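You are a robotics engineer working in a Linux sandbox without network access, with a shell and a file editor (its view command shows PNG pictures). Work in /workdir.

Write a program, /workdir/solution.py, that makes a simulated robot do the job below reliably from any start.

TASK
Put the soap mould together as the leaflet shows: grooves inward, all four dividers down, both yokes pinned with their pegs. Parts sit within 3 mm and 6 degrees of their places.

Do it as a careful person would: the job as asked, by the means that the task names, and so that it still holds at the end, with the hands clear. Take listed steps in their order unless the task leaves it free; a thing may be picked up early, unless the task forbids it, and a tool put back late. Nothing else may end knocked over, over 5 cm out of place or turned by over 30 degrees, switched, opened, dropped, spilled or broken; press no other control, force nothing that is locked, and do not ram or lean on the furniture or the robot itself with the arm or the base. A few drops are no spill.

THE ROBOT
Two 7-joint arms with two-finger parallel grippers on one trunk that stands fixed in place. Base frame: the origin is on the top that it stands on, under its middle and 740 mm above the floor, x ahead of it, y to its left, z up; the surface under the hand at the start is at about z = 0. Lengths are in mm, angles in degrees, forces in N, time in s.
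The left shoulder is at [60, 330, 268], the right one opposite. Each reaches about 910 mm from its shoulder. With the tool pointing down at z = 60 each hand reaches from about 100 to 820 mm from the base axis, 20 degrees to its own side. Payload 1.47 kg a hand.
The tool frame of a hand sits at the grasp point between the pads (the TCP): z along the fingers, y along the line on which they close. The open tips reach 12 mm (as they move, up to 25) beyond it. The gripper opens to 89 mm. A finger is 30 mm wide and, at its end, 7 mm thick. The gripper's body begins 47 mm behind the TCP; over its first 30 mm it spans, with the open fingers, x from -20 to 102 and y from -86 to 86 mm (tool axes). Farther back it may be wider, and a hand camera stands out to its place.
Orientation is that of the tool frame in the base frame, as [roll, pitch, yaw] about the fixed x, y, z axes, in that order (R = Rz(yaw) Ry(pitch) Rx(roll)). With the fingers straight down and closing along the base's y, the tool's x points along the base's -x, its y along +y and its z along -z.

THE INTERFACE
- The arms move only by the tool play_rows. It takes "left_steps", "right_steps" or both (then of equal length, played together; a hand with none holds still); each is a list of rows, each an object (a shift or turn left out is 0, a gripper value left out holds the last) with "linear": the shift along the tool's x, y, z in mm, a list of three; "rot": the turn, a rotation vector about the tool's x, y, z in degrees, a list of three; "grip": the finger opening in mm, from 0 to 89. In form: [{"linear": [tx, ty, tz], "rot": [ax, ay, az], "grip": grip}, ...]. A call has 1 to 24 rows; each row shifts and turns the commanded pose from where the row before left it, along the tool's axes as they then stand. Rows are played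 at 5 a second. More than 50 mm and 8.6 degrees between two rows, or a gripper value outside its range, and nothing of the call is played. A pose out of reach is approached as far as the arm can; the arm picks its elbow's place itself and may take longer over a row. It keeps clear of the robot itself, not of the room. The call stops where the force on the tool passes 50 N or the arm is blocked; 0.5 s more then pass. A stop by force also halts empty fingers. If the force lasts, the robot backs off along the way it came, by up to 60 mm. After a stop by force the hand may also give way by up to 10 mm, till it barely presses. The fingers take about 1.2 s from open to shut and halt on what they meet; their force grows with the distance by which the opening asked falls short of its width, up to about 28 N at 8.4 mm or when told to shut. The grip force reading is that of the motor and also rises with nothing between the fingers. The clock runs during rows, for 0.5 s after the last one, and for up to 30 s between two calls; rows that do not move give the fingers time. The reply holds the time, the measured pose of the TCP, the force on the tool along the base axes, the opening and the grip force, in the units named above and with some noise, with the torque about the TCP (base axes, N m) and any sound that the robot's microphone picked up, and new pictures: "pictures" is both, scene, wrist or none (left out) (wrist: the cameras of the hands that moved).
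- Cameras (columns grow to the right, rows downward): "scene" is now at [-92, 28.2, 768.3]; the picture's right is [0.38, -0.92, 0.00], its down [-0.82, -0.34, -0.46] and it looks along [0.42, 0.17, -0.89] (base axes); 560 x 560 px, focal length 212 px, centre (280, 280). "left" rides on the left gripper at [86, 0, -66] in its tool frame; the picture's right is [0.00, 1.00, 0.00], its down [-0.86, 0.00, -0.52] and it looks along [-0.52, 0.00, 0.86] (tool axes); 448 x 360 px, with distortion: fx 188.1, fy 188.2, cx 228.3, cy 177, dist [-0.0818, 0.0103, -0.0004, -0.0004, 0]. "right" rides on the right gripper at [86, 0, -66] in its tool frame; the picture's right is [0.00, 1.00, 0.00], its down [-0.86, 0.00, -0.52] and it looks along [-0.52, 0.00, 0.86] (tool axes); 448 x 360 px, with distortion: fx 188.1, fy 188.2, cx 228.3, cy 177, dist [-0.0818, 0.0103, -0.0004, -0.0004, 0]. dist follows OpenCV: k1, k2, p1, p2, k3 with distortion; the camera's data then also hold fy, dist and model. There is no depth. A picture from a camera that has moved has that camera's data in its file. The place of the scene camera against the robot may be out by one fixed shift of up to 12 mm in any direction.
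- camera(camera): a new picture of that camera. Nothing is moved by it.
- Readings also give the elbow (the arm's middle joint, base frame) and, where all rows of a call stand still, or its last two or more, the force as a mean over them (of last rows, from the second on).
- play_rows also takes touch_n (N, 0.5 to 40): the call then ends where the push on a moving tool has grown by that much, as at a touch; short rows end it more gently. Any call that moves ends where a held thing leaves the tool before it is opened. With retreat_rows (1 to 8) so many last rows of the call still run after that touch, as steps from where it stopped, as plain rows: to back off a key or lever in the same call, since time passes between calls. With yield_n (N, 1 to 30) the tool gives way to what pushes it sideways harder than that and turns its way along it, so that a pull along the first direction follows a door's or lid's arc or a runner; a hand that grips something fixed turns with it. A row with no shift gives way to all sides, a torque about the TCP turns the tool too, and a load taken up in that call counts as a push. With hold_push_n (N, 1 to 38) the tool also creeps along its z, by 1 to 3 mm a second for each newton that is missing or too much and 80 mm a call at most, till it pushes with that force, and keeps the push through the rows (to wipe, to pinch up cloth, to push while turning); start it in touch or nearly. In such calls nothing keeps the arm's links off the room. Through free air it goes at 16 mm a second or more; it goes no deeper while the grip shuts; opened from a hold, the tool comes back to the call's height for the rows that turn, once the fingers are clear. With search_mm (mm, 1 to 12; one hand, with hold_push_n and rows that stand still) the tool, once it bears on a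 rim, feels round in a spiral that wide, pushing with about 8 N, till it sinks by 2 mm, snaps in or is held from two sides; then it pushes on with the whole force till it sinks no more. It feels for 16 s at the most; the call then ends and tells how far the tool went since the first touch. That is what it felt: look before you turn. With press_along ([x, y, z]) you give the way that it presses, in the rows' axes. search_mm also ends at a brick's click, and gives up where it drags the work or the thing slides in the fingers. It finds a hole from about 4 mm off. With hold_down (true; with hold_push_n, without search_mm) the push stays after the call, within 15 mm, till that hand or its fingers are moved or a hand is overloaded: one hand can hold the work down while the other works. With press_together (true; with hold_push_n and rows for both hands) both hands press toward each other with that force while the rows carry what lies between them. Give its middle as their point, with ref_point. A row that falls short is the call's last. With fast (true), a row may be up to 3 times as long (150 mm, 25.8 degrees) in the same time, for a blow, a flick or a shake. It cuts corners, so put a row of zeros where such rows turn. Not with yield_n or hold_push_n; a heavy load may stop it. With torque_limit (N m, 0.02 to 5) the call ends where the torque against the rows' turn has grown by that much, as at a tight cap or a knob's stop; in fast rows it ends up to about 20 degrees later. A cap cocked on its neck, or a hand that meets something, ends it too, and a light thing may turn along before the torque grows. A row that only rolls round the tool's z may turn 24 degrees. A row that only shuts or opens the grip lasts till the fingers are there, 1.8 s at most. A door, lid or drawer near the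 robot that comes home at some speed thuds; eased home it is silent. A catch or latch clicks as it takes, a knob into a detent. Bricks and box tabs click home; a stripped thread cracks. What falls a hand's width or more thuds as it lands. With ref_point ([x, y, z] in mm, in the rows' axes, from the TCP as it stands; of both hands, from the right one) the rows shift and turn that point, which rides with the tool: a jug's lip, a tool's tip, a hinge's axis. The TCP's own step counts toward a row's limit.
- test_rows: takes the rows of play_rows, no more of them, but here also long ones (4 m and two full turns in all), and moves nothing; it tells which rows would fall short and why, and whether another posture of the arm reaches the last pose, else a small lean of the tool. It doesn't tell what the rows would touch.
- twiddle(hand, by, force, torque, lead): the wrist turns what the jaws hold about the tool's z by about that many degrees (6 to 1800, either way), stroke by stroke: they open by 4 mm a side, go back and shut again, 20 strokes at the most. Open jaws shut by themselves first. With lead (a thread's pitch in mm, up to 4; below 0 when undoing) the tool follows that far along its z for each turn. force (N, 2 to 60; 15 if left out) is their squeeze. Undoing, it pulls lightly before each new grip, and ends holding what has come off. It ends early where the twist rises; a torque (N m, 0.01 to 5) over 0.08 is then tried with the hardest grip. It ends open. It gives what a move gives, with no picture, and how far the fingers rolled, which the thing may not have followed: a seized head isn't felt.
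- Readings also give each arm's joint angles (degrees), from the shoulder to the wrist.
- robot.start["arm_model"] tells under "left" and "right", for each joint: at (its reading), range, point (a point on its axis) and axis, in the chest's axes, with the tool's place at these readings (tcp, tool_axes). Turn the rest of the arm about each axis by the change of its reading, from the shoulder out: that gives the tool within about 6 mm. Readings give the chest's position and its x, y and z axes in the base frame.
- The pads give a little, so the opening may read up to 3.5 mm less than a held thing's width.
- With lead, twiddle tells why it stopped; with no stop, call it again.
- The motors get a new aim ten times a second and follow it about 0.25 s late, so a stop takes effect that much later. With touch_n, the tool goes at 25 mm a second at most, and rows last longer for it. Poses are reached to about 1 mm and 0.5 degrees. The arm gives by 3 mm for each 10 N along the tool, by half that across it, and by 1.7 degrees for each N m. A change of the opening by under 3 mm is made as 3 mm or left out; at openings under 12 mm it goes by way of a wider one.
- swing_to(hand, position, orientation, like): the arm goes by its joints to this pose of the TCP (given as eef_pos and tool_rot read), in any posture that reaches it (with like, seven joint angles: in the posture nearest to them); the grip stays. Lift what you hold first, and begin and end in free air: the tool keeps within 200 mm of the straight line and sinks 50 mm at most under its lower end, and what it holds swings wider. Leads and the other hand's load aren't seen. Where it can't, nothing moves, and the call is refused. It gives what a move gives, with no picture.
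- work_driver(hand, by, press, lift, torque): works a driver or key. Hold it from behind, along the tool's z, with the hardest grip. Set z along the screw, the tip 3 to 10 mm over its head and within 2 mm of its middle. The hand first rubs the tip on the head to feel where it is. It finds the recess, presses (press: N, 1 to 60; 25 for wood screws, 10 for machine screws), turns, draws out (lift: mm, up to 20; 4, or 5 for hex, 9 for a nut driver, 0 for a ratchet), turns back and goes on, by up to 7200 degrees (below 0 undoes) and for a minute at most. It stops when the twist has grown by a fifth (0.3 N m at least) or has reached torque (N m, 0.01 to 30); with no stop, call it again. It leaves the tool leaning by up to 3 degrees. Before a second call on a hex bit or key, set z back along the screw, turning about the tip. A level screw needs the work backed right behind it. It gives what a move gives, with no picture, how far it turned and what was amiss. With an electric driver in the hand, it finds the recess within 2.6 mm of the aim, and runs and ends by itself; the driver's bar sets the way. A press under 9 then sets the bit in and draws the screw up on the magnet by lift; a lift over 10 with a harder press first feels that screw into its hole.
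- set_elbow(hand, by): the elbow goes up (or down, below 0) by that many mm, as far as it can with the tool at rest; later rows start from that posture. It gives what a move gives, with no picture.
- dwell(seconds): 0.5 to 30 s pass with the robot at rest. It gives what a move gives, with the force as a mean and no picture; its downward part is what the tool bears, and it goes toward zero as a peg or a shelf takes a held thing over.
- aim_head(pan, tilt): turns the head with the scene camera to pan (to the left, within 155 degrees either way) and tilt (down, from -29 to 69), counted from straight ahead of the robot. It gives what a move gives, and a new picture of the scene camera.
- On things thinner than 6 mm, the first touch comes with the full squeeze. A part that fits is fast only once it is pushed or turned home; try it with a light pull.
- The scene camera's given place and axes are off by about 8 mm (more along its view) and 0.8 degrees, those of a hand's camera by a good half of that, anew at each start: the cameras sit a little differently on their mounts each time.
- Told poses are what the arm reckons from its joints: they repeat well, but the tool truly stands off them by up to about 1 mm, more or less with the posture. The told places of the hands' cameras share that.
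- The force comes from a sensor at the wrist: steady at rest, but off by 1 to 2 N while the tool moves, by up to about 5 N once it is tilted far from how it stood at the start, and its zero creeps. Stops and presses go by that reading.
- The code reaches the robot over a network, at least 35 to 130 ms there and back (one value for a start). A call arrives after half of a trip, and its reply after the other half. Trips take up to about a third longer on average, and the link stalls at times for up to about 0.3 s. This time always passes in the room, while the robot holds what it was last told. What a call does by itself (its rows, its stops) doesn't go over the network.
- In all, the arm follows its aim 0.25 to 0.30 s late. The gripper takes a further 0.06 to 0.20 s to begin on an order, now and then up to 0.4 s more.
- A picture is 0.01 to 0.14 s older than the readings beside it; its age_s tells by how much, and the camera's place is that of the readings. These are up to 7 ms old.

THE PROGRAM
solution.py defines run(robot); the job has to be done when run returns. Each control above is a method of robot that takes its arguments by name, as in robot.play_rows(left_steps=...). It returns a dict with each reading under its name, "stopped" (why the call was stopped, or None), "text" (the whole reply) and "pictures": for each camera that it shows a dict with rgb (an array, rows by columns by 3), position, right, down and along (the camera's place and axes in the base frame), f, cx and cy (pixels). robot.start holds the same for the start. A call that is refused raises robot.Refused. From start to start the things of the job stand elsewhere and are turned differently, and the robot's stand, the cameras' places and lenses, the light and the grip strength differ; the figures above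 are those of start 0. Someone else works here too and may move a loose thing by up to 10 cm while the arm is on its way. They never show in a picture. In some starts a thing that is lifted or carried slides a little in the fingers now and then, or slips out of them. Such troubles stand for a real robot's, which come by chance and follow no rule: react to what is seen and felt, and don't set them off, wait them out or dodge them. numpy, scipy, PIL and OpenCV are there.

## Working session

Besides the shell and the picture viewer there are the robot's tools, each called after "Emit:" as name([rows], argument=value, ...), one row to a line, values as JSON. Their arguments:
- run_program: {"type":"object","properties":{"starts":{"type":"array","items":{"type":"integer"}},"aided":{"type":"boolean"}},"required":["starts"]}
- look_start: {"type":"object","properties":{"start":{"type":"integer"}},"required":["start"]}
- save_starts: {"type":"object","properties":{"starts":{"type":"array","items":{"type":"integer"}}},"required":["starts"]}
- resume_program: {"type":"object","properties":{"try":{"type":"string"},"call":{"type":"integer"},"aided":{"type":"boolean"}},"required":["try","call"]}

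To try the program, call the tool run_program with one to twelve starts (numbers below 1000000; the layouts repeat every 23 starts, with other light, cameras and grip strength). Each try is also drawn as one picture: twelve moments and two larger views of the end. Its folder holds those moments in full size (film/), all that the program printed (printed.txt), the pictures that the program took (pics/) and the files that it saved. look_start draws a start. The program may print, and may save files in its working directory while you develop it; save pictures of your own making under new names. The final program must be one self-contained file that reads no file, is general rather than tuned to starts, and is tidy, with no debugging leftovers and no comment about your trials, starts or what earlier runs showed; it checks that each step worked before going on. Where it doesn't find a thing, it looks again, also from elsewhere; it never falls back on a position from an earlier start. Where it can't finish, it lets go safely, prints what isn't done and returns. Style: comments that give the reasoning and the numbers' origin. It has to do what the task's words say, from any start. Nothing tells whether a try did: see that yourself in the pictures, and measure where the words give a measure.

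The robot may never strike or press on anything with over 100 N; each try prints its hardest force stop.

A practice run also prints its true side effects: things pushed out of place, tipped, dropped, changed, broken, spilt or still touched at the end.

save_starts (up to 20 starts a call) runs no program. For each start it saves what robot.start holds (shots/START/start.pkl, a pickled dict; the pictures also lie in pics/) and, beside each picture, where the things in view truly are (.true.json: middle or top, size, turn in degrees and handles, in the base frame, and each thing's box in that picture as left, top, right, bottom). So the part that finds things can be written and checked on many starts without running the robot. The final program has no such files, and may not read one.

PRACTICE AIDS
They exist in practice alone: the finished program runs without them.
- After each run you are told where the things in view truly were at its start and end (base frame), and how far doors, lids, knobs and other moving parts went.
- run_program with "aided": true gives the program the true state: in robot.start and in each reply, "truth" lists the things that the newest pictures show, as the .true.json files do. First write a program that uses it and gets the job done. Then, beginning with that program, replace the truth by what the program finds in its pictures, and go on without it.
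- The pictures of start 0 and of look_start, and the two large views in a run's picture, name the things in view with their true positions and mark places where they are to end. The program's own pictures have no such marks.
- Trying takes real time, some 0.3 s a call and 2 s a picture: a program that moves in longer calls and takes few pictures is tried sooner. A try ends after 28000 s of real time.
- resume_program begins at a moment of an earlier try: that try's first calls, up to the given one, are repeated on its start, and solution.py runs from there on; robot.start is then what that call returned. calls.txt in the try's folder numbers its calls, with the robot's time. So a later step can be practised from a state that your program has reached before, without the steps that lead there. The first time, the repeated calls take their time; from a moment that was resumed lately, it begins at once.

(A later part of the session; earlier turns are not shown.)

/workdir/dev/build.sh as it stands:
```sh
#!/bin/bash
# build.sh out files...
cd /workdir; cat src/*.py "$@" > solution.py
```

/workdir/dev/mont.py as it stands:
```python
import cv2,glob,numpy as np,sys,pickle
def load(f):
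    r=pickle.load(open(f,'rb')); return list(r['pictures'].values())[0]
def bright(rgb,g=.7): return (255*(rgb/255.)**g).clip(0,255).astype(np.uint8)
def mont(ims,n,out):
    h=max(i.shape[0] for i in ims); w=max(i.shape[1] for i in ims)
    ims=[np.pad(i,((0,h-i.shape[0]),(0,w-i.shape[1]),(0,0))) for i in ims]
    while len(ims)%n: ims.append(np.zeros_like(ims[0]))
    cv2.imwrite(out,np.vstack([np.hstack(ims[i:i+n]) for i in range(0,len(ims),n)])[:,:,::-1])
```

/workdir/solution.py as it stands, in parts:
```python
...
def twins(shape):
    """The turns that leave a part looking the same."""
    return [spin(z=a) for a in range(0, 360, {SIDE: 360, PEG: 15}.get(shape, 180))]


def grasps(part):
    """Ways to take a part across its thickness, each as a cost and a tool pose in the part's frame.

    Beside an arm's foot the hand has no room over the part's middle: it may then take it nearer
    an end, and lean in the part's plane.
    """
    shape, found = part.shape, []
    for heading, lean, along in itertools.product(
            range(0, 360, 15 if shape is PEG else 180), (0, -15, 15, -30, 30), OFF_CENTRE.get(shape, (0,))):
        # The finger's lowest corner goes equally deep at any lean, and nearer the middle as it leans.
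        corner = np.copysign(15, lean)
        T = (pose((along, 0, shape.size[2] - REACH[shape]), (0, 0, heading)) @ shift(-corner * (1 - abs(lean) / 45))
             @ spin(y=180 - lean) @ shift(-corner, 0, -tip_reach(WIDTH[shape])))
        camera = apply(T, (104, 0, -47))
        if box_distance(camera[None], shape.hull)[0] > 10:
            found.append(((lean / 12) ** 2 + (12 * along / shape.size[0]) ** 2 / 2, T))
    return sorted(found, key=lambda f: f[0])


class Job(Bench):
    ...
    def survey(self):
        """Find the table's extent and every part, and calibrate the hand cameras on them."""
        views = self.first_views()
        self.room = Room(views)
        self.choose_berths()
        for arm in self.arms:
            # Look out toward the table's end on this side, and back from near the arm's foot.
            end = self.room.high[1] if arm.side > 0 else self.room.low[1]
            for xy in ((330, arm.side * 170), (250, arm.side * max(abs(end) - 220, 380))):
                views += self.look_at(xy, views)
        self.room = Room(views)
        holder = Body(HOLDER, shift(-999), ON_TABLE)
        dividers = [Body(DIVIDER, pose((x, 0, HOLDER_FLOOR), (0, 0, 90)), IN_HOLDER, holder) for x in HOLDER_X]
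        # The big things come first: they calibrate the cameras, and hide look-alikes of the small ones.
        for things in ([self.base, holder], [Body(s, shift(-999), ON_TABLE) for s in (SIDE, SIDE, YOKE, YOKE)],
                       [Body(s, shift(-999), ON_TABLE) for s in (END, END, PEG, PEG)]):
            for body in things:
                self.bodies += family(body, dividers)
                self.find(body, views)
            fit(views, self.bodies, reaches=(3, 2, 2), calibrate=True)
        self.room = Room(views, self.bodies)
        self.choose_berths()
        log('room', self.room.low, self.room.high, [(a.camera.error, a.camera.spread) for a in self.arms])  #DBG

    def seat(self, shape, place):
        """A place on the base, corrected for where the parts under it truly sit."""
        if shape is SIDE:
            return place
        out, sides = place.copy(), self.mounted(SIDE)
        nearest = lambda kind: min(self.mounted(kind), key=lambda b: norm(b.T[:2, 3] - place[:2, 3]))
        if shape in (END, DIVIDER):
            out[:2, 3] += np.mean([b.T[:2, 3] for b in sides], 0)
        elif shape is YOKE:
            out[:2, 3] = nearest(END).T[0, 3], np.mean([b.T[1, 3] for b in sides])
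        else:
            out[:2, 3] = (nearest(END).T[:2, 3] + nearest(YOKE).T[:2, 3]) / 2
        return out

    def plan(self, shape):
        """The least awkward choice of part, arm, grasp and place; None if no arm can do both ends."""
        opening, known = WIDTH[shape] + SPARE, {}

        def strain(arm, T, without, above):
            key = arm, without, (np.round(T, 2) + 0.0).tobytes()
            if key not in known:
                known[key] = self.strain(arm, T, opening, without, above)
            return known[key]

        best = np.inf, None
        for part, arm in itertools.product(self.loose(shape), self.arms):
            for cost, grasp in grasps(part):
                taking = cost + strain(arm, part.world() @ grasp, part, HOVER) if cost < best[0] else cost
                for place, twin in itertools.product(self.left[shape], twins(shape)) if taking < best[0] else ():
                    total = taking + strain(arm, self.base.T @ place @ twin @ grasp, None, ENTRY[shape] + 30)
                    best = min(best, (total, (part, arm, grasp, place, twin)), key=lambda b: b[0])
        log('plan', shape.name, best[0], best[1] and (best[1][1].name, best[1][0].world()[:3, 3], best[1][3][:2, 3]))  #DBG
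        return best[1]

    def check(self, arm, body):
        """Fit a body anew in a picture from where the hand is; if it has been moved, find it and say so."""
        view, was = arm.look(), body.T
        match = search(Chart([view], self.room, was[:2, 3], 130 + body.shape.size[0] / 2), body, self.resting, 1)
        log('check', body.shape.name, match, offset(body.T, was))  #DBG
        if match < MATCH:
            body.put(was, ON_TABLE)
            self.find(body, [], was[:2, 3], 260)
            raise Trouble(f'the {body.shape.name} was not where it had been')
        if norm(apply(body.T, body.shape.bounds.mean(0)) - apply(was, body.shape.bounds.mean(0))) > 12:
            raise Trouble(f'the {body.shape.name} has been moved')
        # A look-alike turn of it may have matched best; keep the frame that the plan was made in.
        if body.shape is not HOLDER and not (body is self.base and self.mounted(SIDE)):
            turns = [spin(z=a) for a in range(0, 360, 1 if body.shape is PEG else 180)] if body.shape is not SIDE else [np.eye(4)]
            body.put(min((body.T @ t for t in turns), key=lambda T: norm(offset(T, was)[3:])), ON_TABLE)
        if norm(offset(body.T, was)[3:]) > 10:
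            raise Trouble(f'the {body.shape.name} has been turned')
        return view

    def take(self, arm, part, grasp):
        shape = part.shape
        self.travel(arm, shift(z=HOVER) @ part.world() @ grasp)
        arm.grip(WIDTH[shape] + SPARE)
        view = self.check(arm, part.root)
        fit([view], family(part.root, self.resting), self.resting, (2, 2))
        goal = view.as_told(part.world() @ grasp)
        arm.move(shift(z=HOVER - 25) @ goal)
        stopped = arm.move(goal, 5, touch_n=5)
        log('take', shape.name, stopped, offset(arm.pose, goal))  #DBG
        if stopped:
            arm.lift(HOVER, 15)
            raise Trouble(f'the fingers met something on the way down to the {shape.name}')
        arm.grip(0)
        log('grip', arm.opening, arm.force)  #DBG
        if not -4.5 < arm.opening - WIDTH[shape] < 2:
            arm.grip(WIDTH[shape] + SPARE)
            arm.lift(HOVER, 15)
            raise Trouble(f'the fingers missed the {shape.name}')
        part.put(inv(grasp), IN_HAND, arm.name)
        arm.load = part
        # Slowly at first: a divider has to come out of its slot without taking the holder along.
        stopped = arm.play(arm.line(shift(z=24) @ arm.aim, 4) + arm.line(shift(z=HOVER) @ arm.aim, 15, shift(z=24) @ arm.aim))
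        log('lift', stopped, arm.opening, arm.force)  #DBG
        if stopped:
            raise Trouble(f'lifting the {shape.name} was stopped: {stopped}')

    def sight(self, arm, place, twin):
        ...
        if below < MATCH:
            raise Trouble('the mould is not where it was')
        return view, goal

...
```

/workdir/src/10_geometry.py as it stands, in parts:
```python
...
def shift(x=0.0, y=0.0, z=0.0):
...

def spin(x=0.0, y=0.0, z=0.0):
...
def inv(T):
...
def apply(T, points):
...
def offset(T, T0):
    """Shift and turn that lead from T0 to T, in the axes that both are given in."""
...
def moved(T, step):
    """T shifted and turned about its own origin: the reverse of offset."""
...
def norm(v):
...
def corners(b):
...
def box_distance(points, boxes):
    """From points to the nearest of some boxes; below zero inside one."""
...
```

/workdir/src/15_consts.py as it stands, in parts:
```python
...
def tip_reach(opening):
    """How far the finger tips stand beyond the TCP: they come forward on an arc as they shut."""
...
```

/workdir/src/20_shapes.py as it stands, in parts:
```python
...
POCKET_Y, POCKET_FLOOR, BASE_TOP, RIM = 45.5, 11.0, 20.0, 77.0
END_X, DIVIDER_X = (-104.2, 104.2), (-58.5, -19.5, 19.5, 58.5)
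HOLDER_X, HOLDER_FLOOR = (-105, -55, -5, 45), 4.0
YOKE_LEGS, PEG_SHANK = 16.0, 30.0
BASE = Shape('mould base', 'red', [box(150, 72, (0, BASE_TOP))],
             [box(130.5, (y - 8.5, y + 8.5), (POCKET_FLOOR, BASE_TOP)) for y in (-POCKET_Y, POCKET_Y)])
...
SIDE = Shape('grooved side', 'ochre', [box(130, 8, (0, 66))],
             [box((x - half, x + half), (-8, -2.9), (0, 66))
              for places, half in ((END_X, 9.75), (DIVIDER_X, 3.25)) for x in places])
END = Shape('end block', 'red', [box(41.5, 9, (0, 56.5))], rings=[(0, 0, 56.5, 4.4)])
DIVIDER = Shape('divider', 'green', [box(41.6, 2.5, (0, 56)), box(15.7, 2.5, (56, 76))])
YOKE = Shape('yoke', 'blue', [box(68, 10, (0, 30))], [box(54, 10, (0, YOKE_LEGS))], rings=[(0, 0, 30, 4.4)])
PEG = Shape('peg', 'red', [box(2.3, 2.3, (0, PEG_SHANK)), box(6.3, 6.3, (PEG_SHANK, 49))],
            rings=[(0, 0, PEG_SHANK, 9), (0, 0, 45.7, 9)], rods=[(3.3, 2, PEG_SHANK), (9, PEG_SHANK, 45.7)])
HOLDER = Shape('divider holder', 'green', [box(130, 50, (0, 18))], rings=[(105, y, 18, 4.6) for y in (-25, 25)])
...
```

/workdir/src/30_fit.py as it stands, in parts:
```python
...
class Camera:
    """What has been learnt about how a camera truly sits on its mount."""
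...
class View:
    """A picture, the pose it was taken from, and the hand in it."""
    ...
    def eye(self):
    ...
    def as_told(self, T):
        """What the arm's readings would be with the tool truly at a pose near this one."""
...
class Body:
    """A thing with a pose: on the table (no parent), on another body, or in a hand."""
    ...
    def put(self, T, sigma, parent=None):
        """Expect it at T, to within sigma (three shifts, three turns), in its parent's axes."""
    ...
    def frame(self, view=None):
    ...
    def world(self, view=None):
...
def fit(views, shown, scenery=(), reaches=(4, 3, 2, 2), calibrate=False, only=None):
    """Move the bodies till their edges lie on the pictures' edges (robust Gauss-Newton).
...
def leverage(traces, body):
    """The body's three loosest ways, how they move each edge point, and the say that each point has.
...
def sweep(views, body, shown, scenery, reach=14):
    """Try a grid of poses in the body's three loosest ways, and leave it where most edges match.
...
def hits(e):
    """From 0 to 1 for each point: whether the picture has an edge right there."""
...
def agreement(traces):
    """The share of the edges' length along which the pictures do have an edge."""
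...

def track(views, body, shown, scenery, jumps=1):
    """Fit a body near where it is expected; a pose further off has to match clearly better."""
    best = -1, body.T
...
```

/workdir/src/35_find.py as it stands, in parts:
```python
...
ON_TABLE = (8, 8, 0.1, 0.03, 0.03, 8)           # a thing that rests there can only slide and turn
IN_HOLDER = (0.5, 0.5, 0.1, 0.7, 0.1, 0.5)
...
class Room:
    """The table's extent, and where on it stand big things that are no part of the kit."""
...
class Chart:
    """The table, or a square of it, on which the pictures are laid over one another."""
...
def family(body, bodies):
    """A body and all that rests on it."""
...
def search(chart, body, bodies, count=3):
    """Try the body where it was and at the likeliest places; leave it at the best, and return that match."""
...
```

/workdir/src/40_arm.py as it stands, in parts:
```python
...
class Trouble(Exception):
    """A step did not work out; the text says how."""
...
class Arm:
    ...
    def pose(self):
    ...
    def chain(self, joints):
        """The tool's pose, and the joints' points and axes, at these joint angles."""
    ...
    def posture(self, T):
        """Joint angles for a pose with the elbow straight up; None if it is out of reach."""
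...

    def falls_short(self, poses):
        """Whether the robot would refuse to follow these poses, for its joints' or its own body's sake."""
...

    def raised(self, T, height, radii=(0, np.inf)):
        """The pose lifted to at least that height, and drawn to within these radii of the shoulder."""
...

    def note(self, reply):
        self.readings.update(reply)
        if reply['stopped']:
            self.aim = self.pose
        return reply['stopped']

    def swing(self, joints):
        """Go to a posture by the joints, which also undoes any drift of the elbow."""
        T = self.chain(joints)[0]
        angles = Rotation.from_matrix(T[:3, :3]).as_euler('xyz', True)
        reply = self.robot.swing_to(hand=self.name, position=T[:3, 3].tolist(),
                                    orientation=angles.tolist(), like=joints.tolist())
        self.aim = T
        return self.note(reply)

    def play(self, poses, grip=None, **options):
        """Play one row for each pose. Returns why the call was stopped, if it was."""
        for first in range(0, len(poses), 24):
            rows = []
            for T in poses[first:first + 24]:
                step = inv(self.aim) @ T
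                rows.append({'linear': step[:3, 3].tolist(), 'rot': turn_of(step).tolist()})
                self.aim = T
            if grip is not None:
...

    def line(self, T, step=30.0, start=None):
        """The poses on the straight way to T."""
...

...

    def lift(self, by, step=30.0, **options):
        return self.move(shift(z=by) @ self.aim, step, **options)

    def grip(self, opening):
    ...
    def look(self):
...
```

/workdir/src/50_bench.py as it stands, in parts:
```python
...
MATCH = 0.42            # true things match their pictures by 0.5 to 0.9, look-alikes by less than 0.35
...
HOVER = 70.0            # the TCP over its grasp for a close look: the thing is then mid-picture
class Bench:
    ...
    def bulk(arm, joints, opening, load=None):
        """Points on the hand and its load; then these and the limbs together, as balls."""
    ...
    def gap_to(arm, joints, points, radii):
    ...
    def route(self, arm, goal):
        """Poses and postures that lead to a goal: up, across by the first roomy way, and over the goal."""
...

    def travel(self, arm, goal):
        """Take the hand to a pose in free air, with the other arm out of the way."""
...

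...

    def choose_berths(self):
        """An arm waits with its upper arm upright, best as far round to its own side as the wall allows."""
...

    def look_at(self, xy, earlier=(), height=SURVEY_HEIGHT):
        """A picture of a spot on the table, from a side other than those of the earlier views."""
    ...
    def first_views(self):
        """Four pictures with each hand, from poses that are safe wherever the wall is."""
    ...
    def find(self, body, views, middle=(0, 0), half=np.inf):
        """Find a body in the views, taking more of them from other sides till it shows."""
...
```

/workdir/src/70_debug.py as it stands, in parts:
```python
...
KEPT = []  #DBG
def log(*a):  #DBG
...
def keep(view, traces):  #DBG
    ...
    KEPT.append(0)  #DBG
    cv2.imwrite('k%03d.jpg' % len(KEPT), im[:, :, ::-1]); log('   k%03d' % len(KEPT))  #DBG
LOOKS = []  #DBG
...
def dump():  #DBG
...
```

```bash
cd /workdir && python - <<'E'
s=open('src/40_arm.py').read()
a=s.index('    def falls_short(');b=s.index('    def raised(')
s=s[:a]+s[b:]
a=s.index('    def note(');b=s.index('    def play(')
s=s[:a]+'''    def note(self, reply):
        self.readings.update(reply)
        if reply['stopped'] or norm(offset(self.pose, self.aim)) > 6:
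            self.aim = self.pose
            return reply['stopped'] or 'it fell short of its aim'
        return None

    def swing(self, joints):
        """Go to a posture by the joints, which also undoes any drift of the elbow and of the aim."""
        T = self.chain(joints)[0]
        angles = Rotation.from_matrix(T[:3, :3]).as_euler('xyz', True)
        try:
            reply = self.robot.swing_to(hand=self.name, position=T[:3, 3].tolist(),
                                        orientation=angles.tolist(), like=joints.tolist())
        except self.robot.Refused as refused:
            log('REFUSED', self.name, self.joints, joints, refused)  #DBG
            # A swing wants more room than rows do; 2.5 degrees of a joint make a row of 40 mm at most.
            way = np.linspace(self.joints, joints, int(np.abs(joints - self.joints).max() / 2.5) + 2)
            return self.follow([self.chain(j)[0] for j in way[1:]], 45)
        self.aim = T
        return self.note(reply)

'''+s[b:]
a=s.index('    def line(');b=s.index('    def lift(')
s=s[:a]+'''    def follow(self, stops, step=30.0, turn=6.0, **options):
        """Go straight from pose to pose, in rows of at most this many mm and degrees."""
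        poses = []
        for start, end in zip([self.aim, *stops], stops):
            way = offset(end, start)
            count = max(1, int(np.ceil(max(norm(way[:3]) / step, norm(way[3:]) / turn))))
            poses += [moved(start, way * k / count) for k in range(1, count + 1)]
        return self.play(poses, **options)

    def move(self, T, step=30.0, **options):
        return self.follow([T], step, **options)

'''+s[b:]
open('src/40_arm.py','w').write(s)

s=open('src/50_bench.py').read()
a=s.index('    def travel(');b=s.index('    def choose_berths(')
s=s[:a]+'''    def travel(self, arm, goal, later=()):
        """Take the hand to a pose in free air, with the other arm out of its way there and at later poses."""
        other, postures = self.other(arm), [arm.posture(T) for T in (goal, *later)]
        if any(p is None for p in postures):
            raise Trouble(f'the {arm.name} arm does not reach there')
        bulks = [self.bulk(arm, joints, arm.opening)[1:] for joints in postures]
        there = lambda berth: np.abs(other.joints - berth).max() < 5
        berth = max(other.berths, key=lambda b: min(70, *(self.gap_to(other, b, *k) for k in bulks)) + 25 * there(b))
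        if not there(berth):
            self.go(other, other.chain(berth)[0])
        self.go(arm, goal)

    def go(self, arm, goal):
        stops, postures = self.route(arm, goal)
        stopped = norm(offset(stops[0], arm.aim)) > 3 and arm.move(stops[0])
        for a, b in zip(postures, postures[1:]):
            # A swing keeps near its chord, so a wide one is made in pieces.
            for joints in np.linspace(a, b, int(abs(b[0] - a[0]) / 70) + 2)[1:]:
                if not stopped and (np.abs(b - a).max() > 0.5 or b is postures[-1]):
                    stopped = arm.swing(joints)
        stopped = stopped or norm(offset(goal, arm.aim)) > 0.1 and arm.move(goal, 20)
        if stopped:
            raise Trouble(f'the {arm.name} arm was stopped on its way: {stopped}')

'''+s[b:]
open('src/50_bench.py','w').write(s)
E
cat > src/60_job.py <<'E'


# ---------------------------------------------------------------- the job
IN_HAND = (3, 0.3, 3, 0.3, 3, 0.3)              # flat pads leave it free only to slide and swivel between them
JUST_SEEN = (0.6, 0.6, 0.1, 0.03, 0.03, 0.2)    # the arm's slack between two pictures
# The play that each kind of part has at its place on the base.
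IN_MOULD = {SIDE: (0.4, 0.4, 0.1, 0.3, 0.05, 0.15), END: (0.6, 0.8, 0.2, 0.2, 0.5, 0.8),
            DIVIDER: (0.6, 0.8, 0.2, 0.2, 0.5, 0.8), YOKE: (1, 0.6, 0.2, 0.2, 0.3, 0.8),
            PEG: (1, 1, 0.3, 1, 1, 0.1)}

# For each kind of part: the width that the fingers take, how far down its top they reach,
# and how far above its seat it first meets the mould.
WIDTH = {SIDE: 16, END: 18, DIVIDER: 5, YOKE: 20, PEG: 18}
REACH = {SIDE: 26, END: 24, DIVIDER: 24, YOKE: 12.5, PEG: 17}
ENTRY = {SIDE: BASE_TOP - POCKET_FLOOR, END: RIM - BASE_TOP, DIVIDER: RIM - BASE_TOP, YOKE: YOKE_LEGS, PEG: PEG_SHANK}
OFF_CENTRE = {SIDE: (0, -39, 39, -78, 78), END: (0, -22, 22), YOKE: (0, -33, 33)}
SPARE = 18              # mm more than the part's width, for the open fingers

# The leaflet's steps, each with its places on the base.
STEPS = [(SIDE, [pose((0, POCKET_Y, POCKET_FLOOR)), pose((0, -POCKET_Y, POCKET_FLOOR), (0, 0, 180))]),
         (END, [pose((x, 0, BASE_TOP), (0, 0, 90)) for x in END_X]),
         (DIVIDER, [pose((x, 0, BASE_TOP), (0, 0, 90)) for x in DIVIDER_X]),
         (YOKE, [pose((x, 0, RIM - YOKE_LEGS), (0, 0, 90)) for x in END_X]),
         (PEG, [pose((x, 0, RIM - YOKE_LEGS), (0, 0, 90)) for x in END_X])]


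def twins(shape):
    """The turns that leave a part looking the same."""
    return [spin(z=a) for a in range(0, 360, {SIDE: 360, PEG: 15}.get(shape, 180))]


def grasps(part):
    """Ways to take a part across its thickness, each as a cost and a tool pose in the part's frame.

    Beside an arm's foot the hand has no room over the part's middle: it may then take it nearer
    an end, and lean in the part's plane.
    """
    shape, found = part.shape, []
    for heading, lean, along in itertools.product(
            range(0, 360, 15 if shape is PEG else 180), (0, -15, 15, -30, 30), OFF_CENTRE.get(shape, (0,))):
        # The finger's lowest corner goes equally deep at any lean, and nearer the middle as it leans.
        corner = np.copysign(15, lean)
        T = (pose((along, 0, shape.size[2] - REACH[shape]), (0, 0, heading)) @ shift(-corner * (1 - abs(lean) / 45))
             @ spin(y=180 - lean) @ shift(-corner, 0, -tip_reach(WIDTH[shape])))
        camera = apply(T, (104, 0, -47))
        if box_distance(camera[None], shape.hull)[0] > 10:
            found.append(((lean / 12) ** 2 + (12 * along / shape.size[0]) ** 2 / 2, T))
    return sorted(found, key=lambda f: f[0])


def corner_first(end, face):
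    """A side's way into its pocket, as poses about its seat, with one lower corner leading.

    The pocket has less play than the arm has scatter. So the corner dips in well clear of the walls
    and is drawn against the long one and then the short one, which nudges the loose base into line.
    """
    corner, poses = np.array([130 * end, 8 * face, 0]), []
    # The corner's way in from the end wall, in from the long wall and down from the rim; pitch; roll.
    for x, y, depth, pitch, roll in ((3, 1, -3, 3, 7), (3, 1, 2.3, 3, 7), (3, -0.9, 2.5, 3, 7), (3, -0.3, 7, 3, 0),
                                     (-1.3, 0, 7, 3, 0), (-1, 0, 7.5, 1, 0), (-0.5, 0, 7.5, 0, 0)):
        poses.append(pose(corner + (-end * x, -face * y, ENTRY[SIDE] - depth))
                     @ spin(y=end * pitch) @ spin(x=-face * roll) @ shift(*-corner))
    return poses


def apart(shape, A, B):
    """How far a part's ends lie apart between two poses of it."""
    points = corners(shape.bounds) * ((0, 0, 1) if shape is PEG else 1)
    return norm(apply(A, points) - apply(B, points)).max()


class Job(Bench):
    def __init__(self, robot):
        super().__init__(robot)
        self.base = Body(BASE, shift(-999), ON_TABLE)
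        self.left = {shape: list(places) for shape, places in STEPS}

    def loose(self, shape):
        return [b for b in self.bodies if b.shape is shape and b.root is not self.base]

    def mounted(self, shape):
        return [b for b in self.bodies if b.shape is shape and b.root is self.base]

    def survey(self):
        """Find the table's extent and every part, and calibrate the hand cameras on them."""
        views = self.first_views()
        self.room = Room(views)
        self.choose_berths()
        for arm in self.arms:
            # Look out toward the table's end on this side, and back from near the arm's foot.
            end = self.room.high[1] if arm.side > 0 else self.room.low[1]
            for xy in ((330, arm.side * 170), (250, arm.side * max(abs(end) - 220, 380))):
                views += self.look_at(xy, views)
        self.room = Room(views)
        holder = Body(HOLDER, shift(-999), ON_TABLE)
        dividers = [Body(DIVIDER, pose((x, 0, HOLDER_FLOOR), (0, 0, 90)), IN_HOLDER, holder) for x in HOLDER_X]
        # The big things come first: they calibrate the cameras, and hide look-alikes of the small ones.
        for things in ([self.base, holder], [Body(s, shift(-999), ON_TABLE) for s in (SIDE, SIDE, YOKE, YOKE)],
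                       [Body(s, shift(-999), ON_TABLE) for s in (END, END, PEG, PEG)]):
            for body in things:
                self.bodies += family(body, dividers)
                self.find(body, views)
            fit(views, self.bodies, reaches=(3, 2, 2), calibrate=True)
        self.room = Room(views, self.bodies)
        self.choose_berths()
        log('room', self.room.low, self.room.high, [(a.camera.error, a.camera.spread) for a in self.arms])  #DBG

    def seat(self, shape, place):
        """A place on the base, corrected for where the parts under it truly sit."""
        if shape is SIDE:
            return place
        top = lambda body, x=0: apply(body.T, (x, 0, body.shape.size[2]))[:2]
        hole = lambda kind: min(map(top, self.mounted(kind)), key=lambda xy: norm(xy - place[:2, 3]))
        a, b = (top(side, place[0, 3] * np.sign(side.T[0, 0])) for side in self.mounted(SIDE))
        middle, skew = (a + b) / 2, np.degrees(np.arctan((a[0] - b[0]) / (b[1] - a[1])))
        if shape is YOKE:
            middle[0], skew = hole(END)[0], 0
        elif shape is PEG:
            middle, skew = (hole(END) + hole(YOKE)) / 2, 0
        return pose((*middle, place[2, 3]), (0, 0, 90 + skew))

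    def plan(self, shape):
        """The least awkward choice of part, arm, grasp and place; None if no arm can do both ends."""
        opening, known = WIDTH[shape] + SPARE, {}

        def strain(arm, T, without, above):
            key = arm, without, (np.round(T, 2) + 0.0).tobytes()
            if key not in known:
                known[key] = self.strain(arm, T, opening, without, above)
            return known[key]

        best = np.inf, None
        held = [(arm.load, arm) for arm in self.arms if arm.load]
        for part, arm in held or itertools.product(self.loose(shape), self.arms):
            for cost, grasp in [(0, inv(part.T))] if held else grasps(part):
                if cost < best[0] and not held:
                    cost += strain(arm, part.world() @ grasp, part, HOVER)
                for place, twin in itertools.product(self.left[shape], twins(shape)) if cost < best[0] else ():
                    total = cost + strain(arm, self.base.T @ place @ twin @ grasp, None, ENTRY[shape] + 30)
                    best = min(best, (total, (part, arm, grasp, place, twin)), key=lambda b: b[0])
        log('plan', shape.name, best[0], best[1] and (best[1][1].name, best[1][0].T[:3, 3], best[1][3][:2, 3], 'grasp', best[1][2][:3, 3], best[1][2][2, 0]))  #DBG
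        return best[1]

    def check(self, arm, body):
        """Fit a body anew in a picture from where the hand is; if it has been moved, find it and say so."""
        view, was = arm.look(), body.T
        match = search(Chart([view], self.room, was[:2, 3], 130 + body.shape.size[0] / 2), body, self.resting, 1)
        log('check', body.shape.name, match, offset(body.T, was))  #DBG
        if match < MATCH:
            body.put(was, ON_TABLE)
            self.find(body, [], was[:2, 3], 260)
            raise Trouble(f'the {body.shape.name} was not where it had been')
        if norm(apply(body.T, body.shape.bounds.mean(0)) - apply(was, body.shape.bounds.mean(0))) > 12:
            raise Trouble(f'the {body.shape.name} has been moved')
        # A look-alike turn of it may have matched best; keep the frame that the plan was made in.
        if body.shape is not HOLDER and not (body is self.base and self.mounted(SIDE)):
            turns = [spin(z=a) for a in range(0, 360, 1 if body.shape is PEG else 180)] if body.shape is not SIDE else [np.eye(4)]
            body.put(min((body.T @ t for t in turns), key=lambda T: norm(offset(T, was)[3:])), ON_TABLE)
        if norm(offset(body.T, was)[3:]) > 10:
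            raise Trouble(f'the {body.shape.name} has been turned')
        return view

    def take(self, arm, part, grasp, later):
        shape = part.shape
        self.travel(arm, shift(z=HOVER) @ part.world() @ grasp, [part.world() @ grasp, later])
        arm.grip(WIDTH[shape] + SPARE)
        view = self.check(arm, part.root)
        fit([view], family(part.root, self.resting), self.resting, (2, 2))
        goal = view.as_told(part.world() @ grasp)
        arm.move(shift(z=HOVER - 25) @ goal)
        stopped = arm.move(goal, 5, touch_n=5)
        if stopped:
            log('take', shape.name, stopped, offset(arm.pose, goal))  #DBG
            arm.lift(HOVER, 15)
            raise Trouble(f'the fingers met something on the way down to the {shape.name}')
        arm.grip(0)
        log('grip', arm.opening, arm.force)  #DBG
        if not -4.5 < arm.opening - WIDTH[shape] < 2:
            arm.grip(WIDTH[shape] + SPARE)
            arm.lift(HOVER, 15)
            raise Trouble(f'the fingers missed the {shape.name}')
        part.put(inv(grasp), IN_HAND, arm.name)
        arm.load = part
        # Slowly at first: a divider has to come out of its slot without taking the holder along.
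        stopped = arm.lift(24, 4) or arm.lift(HOVER - 24, 15)
        if stopped:
            raise Trouble(f'lifting the {shape.name} was stopped: {stopped}')

    def sight(self, arm, sigma):
        """Fit both the held part and the mould in one picture, so that the camera's errors cancel."""
        part, view = arm.load, arm.look()
        mould, scenery = family(self.base, self.resting), self.resting + [part]
        part.put(part.T, IN_HAND, arm.name)
        self.base.put(self.base.T, sigma)
        held = track([view], part, [part], scenery)
        below = track([view], self.base, mould, scenery, sigma is ON_TABLE)
        traces = fit([view], mould + [part], scenery, (2, 2))
        log(' sight', held, below, 'hand', offset(part.T, part.expected), 'base', offset(self.base.T, self.base.expected)[[0, 1, 5]], 'slack', view.slack[:3], keep(view, traces))  #DBG
        if below < MATCH:
            raise Trouble('the mould is not where it was')
        return view

    def insert(self, arm, place, twin):
        part = arm.load
        shape, entry = part.shape, ENTRY[part.shape]
        seat = lambda: self.base.T @ self.seat(shape, place) @ twin
        over = lambda height, T=np.eye(4): shift(z=height) @ seat() @ T @ inv(part.T)
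        # From higher up the whole base shows, which a side held right over it hides.
        self.travel(arm, over(100), [over(0)])
        view = self.sight(arm, ON_TABLE)
        arm.move(view.as_told(over(entry + 8)), 15)
        view = self.sight(arm, JUST_SEEN)
        if shape is SIDE:
            end = np.copysign(1, inv(part.T)[0, 3])
            ways = [[view.as_told(over(0, T)) for T in corner_first(end, face)] for face in (1, -1)]
            way = min(ways, key=lambda w: self.strain(arm, w[2], WIDTH[SIDE], above=5))
            arm.move(way[0], 3)
            stopped = arm.follow(way[1:], 1, 0.7, touch_n=12)
        else:
            arm.move(view.as_told(over(entry + 3)), 2)
            log(' miss', offset(inv(seat()) @ arm.pose @ part.T, inv(seat()) @ arm.aim @ part.T))  #DBG
            stopped = (arm.move(view.as_told(over(entry - 4)), 1, touch_n=4)
                       or arm.move(view.as_told(over(3)), 3, touch_n=8))
        log(' in', stopped and stopped[:20], arm.force)  #DBG
        stopped = stopped or arm.move(view.as_told(over(-3)), 1, touch_n=5)
        log(' down', stopped and stopped[:20], arm.force, offset(inv(seat()) @ arm.pose @ part.T, inv(seat()) @ view.as_told(over(0)) @ part.T))  #DBG
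        view = self.sight(arm, ON_TABLE)
        log(' seated', apart(shape, part.world(view), seat()), offset(inv(seat()) @ part.world(view), np.eye(4)))  #DBG
        if apart(shape, part.world(view), seat()) > 2.5:
            arm.move(view.as_told(over(entry + 10)), 3)
            raise Trouble(f'the {shape.name} did not go down')
        arm.grip(WIDTH[shape] + 12)
        part.put(self.seat(shape, place) @ twin, IN_MOULD[shape], self.base)
        arm.load = None
        self.left[shape] = [p for p in self.left[shape] if p is not place]
        arm.lift(50, 10)
        view = arm.look()
        self.base.put(self.base.T, JUST_SEEN)
        traces = fit([view], family(self.base, self.resting), self.resting, (3, 2, 2))
        log(' placed', agreement([e for e in traces if e.body is part]), part.T[:3, 3], offset(part.T, part.expected), keep(view, traces))  #DBG

    def assemble(self):
        self.survey()
        for shape, places in STEPS:
            for _ in range(len(places) + 4):
                if not self.left[shape]:
                    break
                try:
                    choice = self.plan(shape)
                    if not choice:
                        return
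                    part, arm, grasp, place, twin = choice
                    if not arm.load:
                        self.take(arm, part, grasp, self.base.T @ place @ twin @ grasp)
                    self.insert(arm, place, twin)
                except Trouble as trouble:
                    print(trouble)
                    log('TROUBLE', trouble)  #DBG
                    if any(a.load and a.opening < 2 for a in self.arms):
                        return
            if self.left[shape]:
                return


def run(robot):
    try:  #DBG
        Job(robot).assemble()
    finally:  #DBG
        dump()  #DBG
E
python - <<'E'
s=open('/workdir/src/70_debug.py').read()
s=s.replace("; log('   k%03d' % len(KEPT))","; return 'k%03d' % len(KEPT)")
open('/workdir/src/70_debug.py','w').write(s)
E
cd dev; cat > t_track.py <<'E'
exec(open('env.py').read())
L=pickle.load(open('../runs/011_start3/looks.pkl','rb'))
def V(i):
    p,h,o,e,t=L[i];c=Camera();c.error=e;c.table_hue=t;return View(p,c,h,o)
side=Body(SIDE,np.eye(4),IN_HAND)
for i in (13,14,21,22):
  v=V(i);out=[]
  for dx,dz,p in ((0,0,0),(4,0,0),(-4,2,2),(0,3,-3)):
    g=grasps(side)[0][1];r=[]
    for g in [g for c,g in grasps(side)[:2]]:
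        side.put(shift(dx,0,dz)@spin(y=p)@inv(g),IN_HAND,'left');t=time.time()
        m=track([v],side,[side],[side]);r.append((m,offset(side.T,inv(g))[[0,2,4]]))
    m,o=max(r,key=lambda r:r[0]);out.append('%.2f %s'%(m,o))
  print(i,*out,'%.2fs'%(time.time()-t))
E
python t_track.py
```

```text
13 0.82 [-0.11  0.89 -0.12] 0.81 [-0.09  0.9  -0.11] 0.82 [-0.1   0.9  -0.11] 0.81 [-0.11  0.89 -0.12] 0.06s
14 0.85 [ 0.04  0.84 -0.04] 0.86 [ 0.07  0.86 -0.02] 0.84 [ 0.05  0.85 -0.02] 0.84 [ 0.04  0.85 -0.03] 0.05s
21 0.87 [ 1.01 -0.47 -0.37] 0.87 [ 1.02 -0.47 -0.36] 0.65 [-5.2  -0.29 -0.17] 0.87 [ 1.01 -0.47 -0.37] 0.05s
22 0.89 [ 1.07 -0.6  -0.35] 0.89 [ 1.07 -0.6  -0.35] 0.64 [-5.18 -0.57 -0.24] 0.61 [ 0.76 -0.59 -0.57] 0.06s
```

```bash
cd /workdir/dev; cat > t_track.py <<'E'
exec(open('env.py').read())
L=pickle.load(open('../runs/011_start3/looks.pkl','rb'))
def V(i):
    p,h,o,e,t=L[i];c=Camera();c.error=e;c.table_hue=t;return View(p,c,h,o)
rng=np.random.default_rng(0)
for sig,jumps in (((3,.3,3,.3,3,.3),1),((6,.3,4,.3,4,.3),1),((6,.3,4,.3,4,.3),2),((6,.3,4,.3,4,.3),3)):
 out=[];t=time.time()
 for i,sh in ((13,SIDE),(21,SIDE),(22,SIDE),(29,END),(30,END)):
  side=Body(sh,np.eye(4),IN_HAND)
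  v=V(i);r=[]
  for g in [g for c,g in grasps(side)[:2]]:
        side.put(inv(g),IN_HAND,'left');m=track([v],side,[side],[side]);r.append((m,side.T))
  m,T=max(r,key=lambda r:r[0]);ok=0;bad=[]
  for k in range(20):
        side.put(shift(rng.uniform(-7,7),0,rng.uniform(-4,4))@spin(y=rng.uniform(-5,5))@T,sig,'left')
        mm=track([v],side,[side],[side],jumps)
        if apart(sh,side.T,T)<1: ok+=1
        else: bad.append(mm)
  out.append('%.2f %d %.2f |'%(m,ok,max(bad,default=0)))
 print(sig,jumps,*out,'%.2fs'%(time.time()-t))
E
python t_track.py
```

```text
(3, 0.3, 3, 0.3, 3, 0.3) 1 0.82 16 0.59 | 0.87 12 0.66 | 0.89 10 0.80 | 0.73 15 0.48 | 0.74 13 0.65 | 4.98s
(6, 0.3, 4, 0.3, 4, 0.3) 1 0.82 12 0.74 | 0.87 16 0.69 | 0.89 17 0.73 | 0.73 20 0.00 | 0.74 20 0.00 | 6.10s
(6, 0.3, 4, 0.3, 4, 0.3) 2 0.82 16 0.61 | 0.87 19 0.68 | 0.89 15 0.73 | 0.73 20 0.00 | 0.74 20 0.00 | 11.10s
(6, 0.3, 4, 0.3, 4, 0.3) 3 0.82 14 0.62 | 0.87 18 0.69 | 0.89 11 0.74 | 0.73 20 0.00 | 0.74 20 0.00 | 16.37s
```

```bash
cd /workdir && python - <<'E'
s=open('src/30_fit.py').read()
i=s.index('def track(')
s=s[:i]+'''def track(views, body, shown, scenery, jumps=(0, -1.5, 1.5, -3, 3)):
    """Fit a body where it is expected, and from so many sigmas along it; that has to match clearly better."""
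    best, start = (-1, body.T), body.T
    for jump in (None, *jumps):
        if jump is not None:
            body.T = start @ shift(jump * body.sigma[0])
            sweep(views, body, shown, scenery)
        traces = fit(views, shown, scenery, (3, 2), only=body)
        match = leverage(traces, body)[2] @ np.concatenate([hits(e) for e in traces]) if traces else 0.0
        if match > best[0] + 0.04:
            best = match, body.T
    match, body.T = best
    return match
'''
open('src/30_fit.py','w').write(s)
s=open('src/60_job.py').read()
s=s.replace("scenery, sigma is ON_TABLE)","scenery, [0] if sigma is ON_TABLE else [])")
open('src/60_job.py','w').write(s)
s=open('dev/t_track.py').read()
import re
s=re.sub(r"for sig,jumps in .*","for sig,jumps in (((3,.3,3,.3,3,.3),(0,-1.5,1.5,-3,3)),((4,.3,4,.3,4,.3),(0,-1.5,1.5,-3,3)),):",s)
open('dev/t_track.py','w').write(s)
E
cd dev; python t_track.py; ./build.sh
```

```text
(3, 0.3, 3, 0.3, 3, 0.3) (0, -1.5, 1.5, -3, 3) 0.82 20 0.00 | 0.87 19 0.66 | 0.89 19 0.80 | 0.73 20 0.00 | 0.74 20 0.00 | 22.72s
(4, 0.3, 4, 0.3, 4, 0.3) (0, -1.5, 1.5, -3, 3) 0.82 20 0.00 | 0.87 20 0.00 | 0.89 20 0.00 | 0.73 20 0.00 | 0.74 20 0.00 | 29.13s
```

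```bash
cd /workdir && sed -i 's/^IN_HAND = (3, 0.3, 3, 0.3, 3, 0.3) /IN_HAND = (4, 0.3, 4, 0.3, 4, 0.3) /' src/60_job.py && dev/build.sh && python -c "import solution"
```

```text
(no output)
```

Emit:
run_program(starts=[3,8], aided=true)

```text
start 3: the program ran to its end; ended at 259 s after 159 calls; force stops 0; side effects: none; picture: runs/013_start3/film.png
truly, at the start (base frame, mm): mould base middle [287.0, 132.0, 10.0], turned -90.0 degrees; grooved side middle [237.0, 452.0, 33.0], turned 98.0 degrees; end block middle [154.0, 127.0, 28.0], turned 42.0 degrees; blue yoke middle [415.0, 397.0, 15.0], turned 106.0 degrees; locking peg middle [205.0, -253.0, 25.0], turned 168.0 degrees; grooved side middle [127.0, -116.0, 33.0], turned -70.0 degrees; end block middle [405.0, 262.0, 28.0], turned -169.0 degrees; blue yoke middle [413.0, 527.0, 15.0], turned 93.0 degrees; locking peg middle [443.0, -261.0, 25.0], turned -174.0 degrees; divider middle [336.0, -102.0, 42.0], turned -92.0 degrees; divider middle [334.0, -152.0, 42.0], turned -92.0 degrees; divider middle [332.0, -202.0, 42.0], turned -92.0 degrees; divider middle [330.0, -252.0, 42.0], turned -92.0 degrees; leaflet middle [619.0, 178.0, 133.0], turned -92.0 degrees; soap pot middle [630.0, 590.0, 65.0], turned -82.0 degrees; divider holder middle [332.0, -207.0, 9.0], turned -92.0 degrees
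truly, at the end (base frame, mm): mould base middle [288.0, 137.0, 10.0], turned -90.0 degrees; grooved side middle [242.0, 138.0, 44.0], turned 90.0 degrees; end block middle [286.0, 33.0, 48.0], turned 89.0 degrees; blue yoke middle [415.0, 397.0, 15.0], turned 106.0 degrees; locking peg middle [205.0, -253.0, 25.0], turned 168.0 degrees; grooved side middle [333.0, 137.0, 44.0], turned -90.0 degrees; end block middle [430.0, 283.0, 21.0], turned -173.0 degrees; blue yoke middle [413.0, 527.0, 15.0], turned 93.0 degrees; locking peg middle [443.0, -261.0, 25.0], turned -174.0 degrees; divider middle [336.0, -102.0, 42.0], turned -92.0 degrees; divider middle [334.0, -152.0, 42.0], turned -92.0 degrees; divider middle [332.0, -202.0, 42.0], turned -92.0 degrees; divider middle [330.0, -252.0, 42.0], turned -92.0 degrees; leaflet middle [619.0, 178.0, 133.0], turned -92.0 degrees; soap pot middle [630.0, 590.0, 65.0], turned -82.0 degrees
the grooved side did not go down
lifting the end block was stopped: stopped in row 4 (left hand): the held thing left the tool; the commanded pose is now the measured one

start 8: the program ran to its end; ended at 355 s after 249 calls; force stops 0; side effects: mould divider is still touched; picture: runs/013_start8/film.png
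truly, at the start (base frame, mm): mould base middle [305.0, 118.0, 10.0], turned 1.0 degrees; grooved side middle [247.0, 491.0, 33.0], turned 65.0 degrees; end block middle [324.0, 261.0, 28.0], turned 131.0 degrees; blue yoke middle [401.0, 413.0, 15.0], turned -176.0 degrees; locking peg middle [265.0, -40.0, 25.0], turned -45.0 degrees; grooved side middle [284.0, -199.0, 33.0], turned -89.0 degrees; end block middle [196.0, 289.0, 28.0], turned -53.0 degrees; blue yoke middle [416.0, 620.0, 15.0], turned -75.0 degrees; locking peg middle [99.0, -4.0, 25.0], turned -173.0 degrees; divider middle [412.0, -137.0, 42.0], turned -103.0 degrees; divider middle [401.0, -186.0, 42.0], turned -103.0 degrees; divider middle [390.0, -234.0, 42.0], turned -103.0 degrees; divider middle [379.0, -283.0, 42.0], turned -103.0 degrees; soap pot middle [630.0, 590.0, 65.0], turned -82.0 degrees; leaflet middle [645.0, 165.0, 133.0], turned -87.0 degrees; divider holder middle [389.0, -239.0, 9.0], turned -103.0 degrees
truly, at the end (base frame, mm): mould base middle [304.0, 117.0, 10.0], turned 1.0 degrees; grooved side middle [303.0, 163.0, 44.0], turned 1.0 degrees; end block middle [200.0, 116.0, 48.0], turned -179.0 degrees; blue yoke middle [401.0, 413.0, 15.0], turned -176.0 degrees; locking peg middle [265.0, -40.0, 25.0], turned -45.0 degrees; grooved side middle [305.0, 71.0, 44.0], turned -179.0 degrees; end block middle [409.0, 120.0, 48.0], turned -179.0 degrees; blue yoke middle [416.0, 620.0, 15.0], turned -75.0 degrees; locking peg middle [99.0, -4.0, 25.0], turned -173.0 degrees; divider middle [285.0, 114.0, 124.0], turned 1.0 degrees; divider middle [401.0, -186.0, 42.0], turned -103.0 degrees; divider middle [390.0, -234.0, 42.0], turned -103.0 degrees; divider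 middle [379.0, -283.0, 42.0], turned -103.0 degrees; leaflet middle [645.0, 165.0, 133.0], turned -87.0 degrees; divider holder middle [389.0, -239.0, 9.0], turned -103.0 degrees; soap pot middle [630.0, 590.0, 65.0], turned -82.0 degrees
the divider did not go down
the divider did not go down
the divider did not go down
the divider did not go down
the divider did not go down
the divider did not go down
the divider did not go down
the divider did not go down
```

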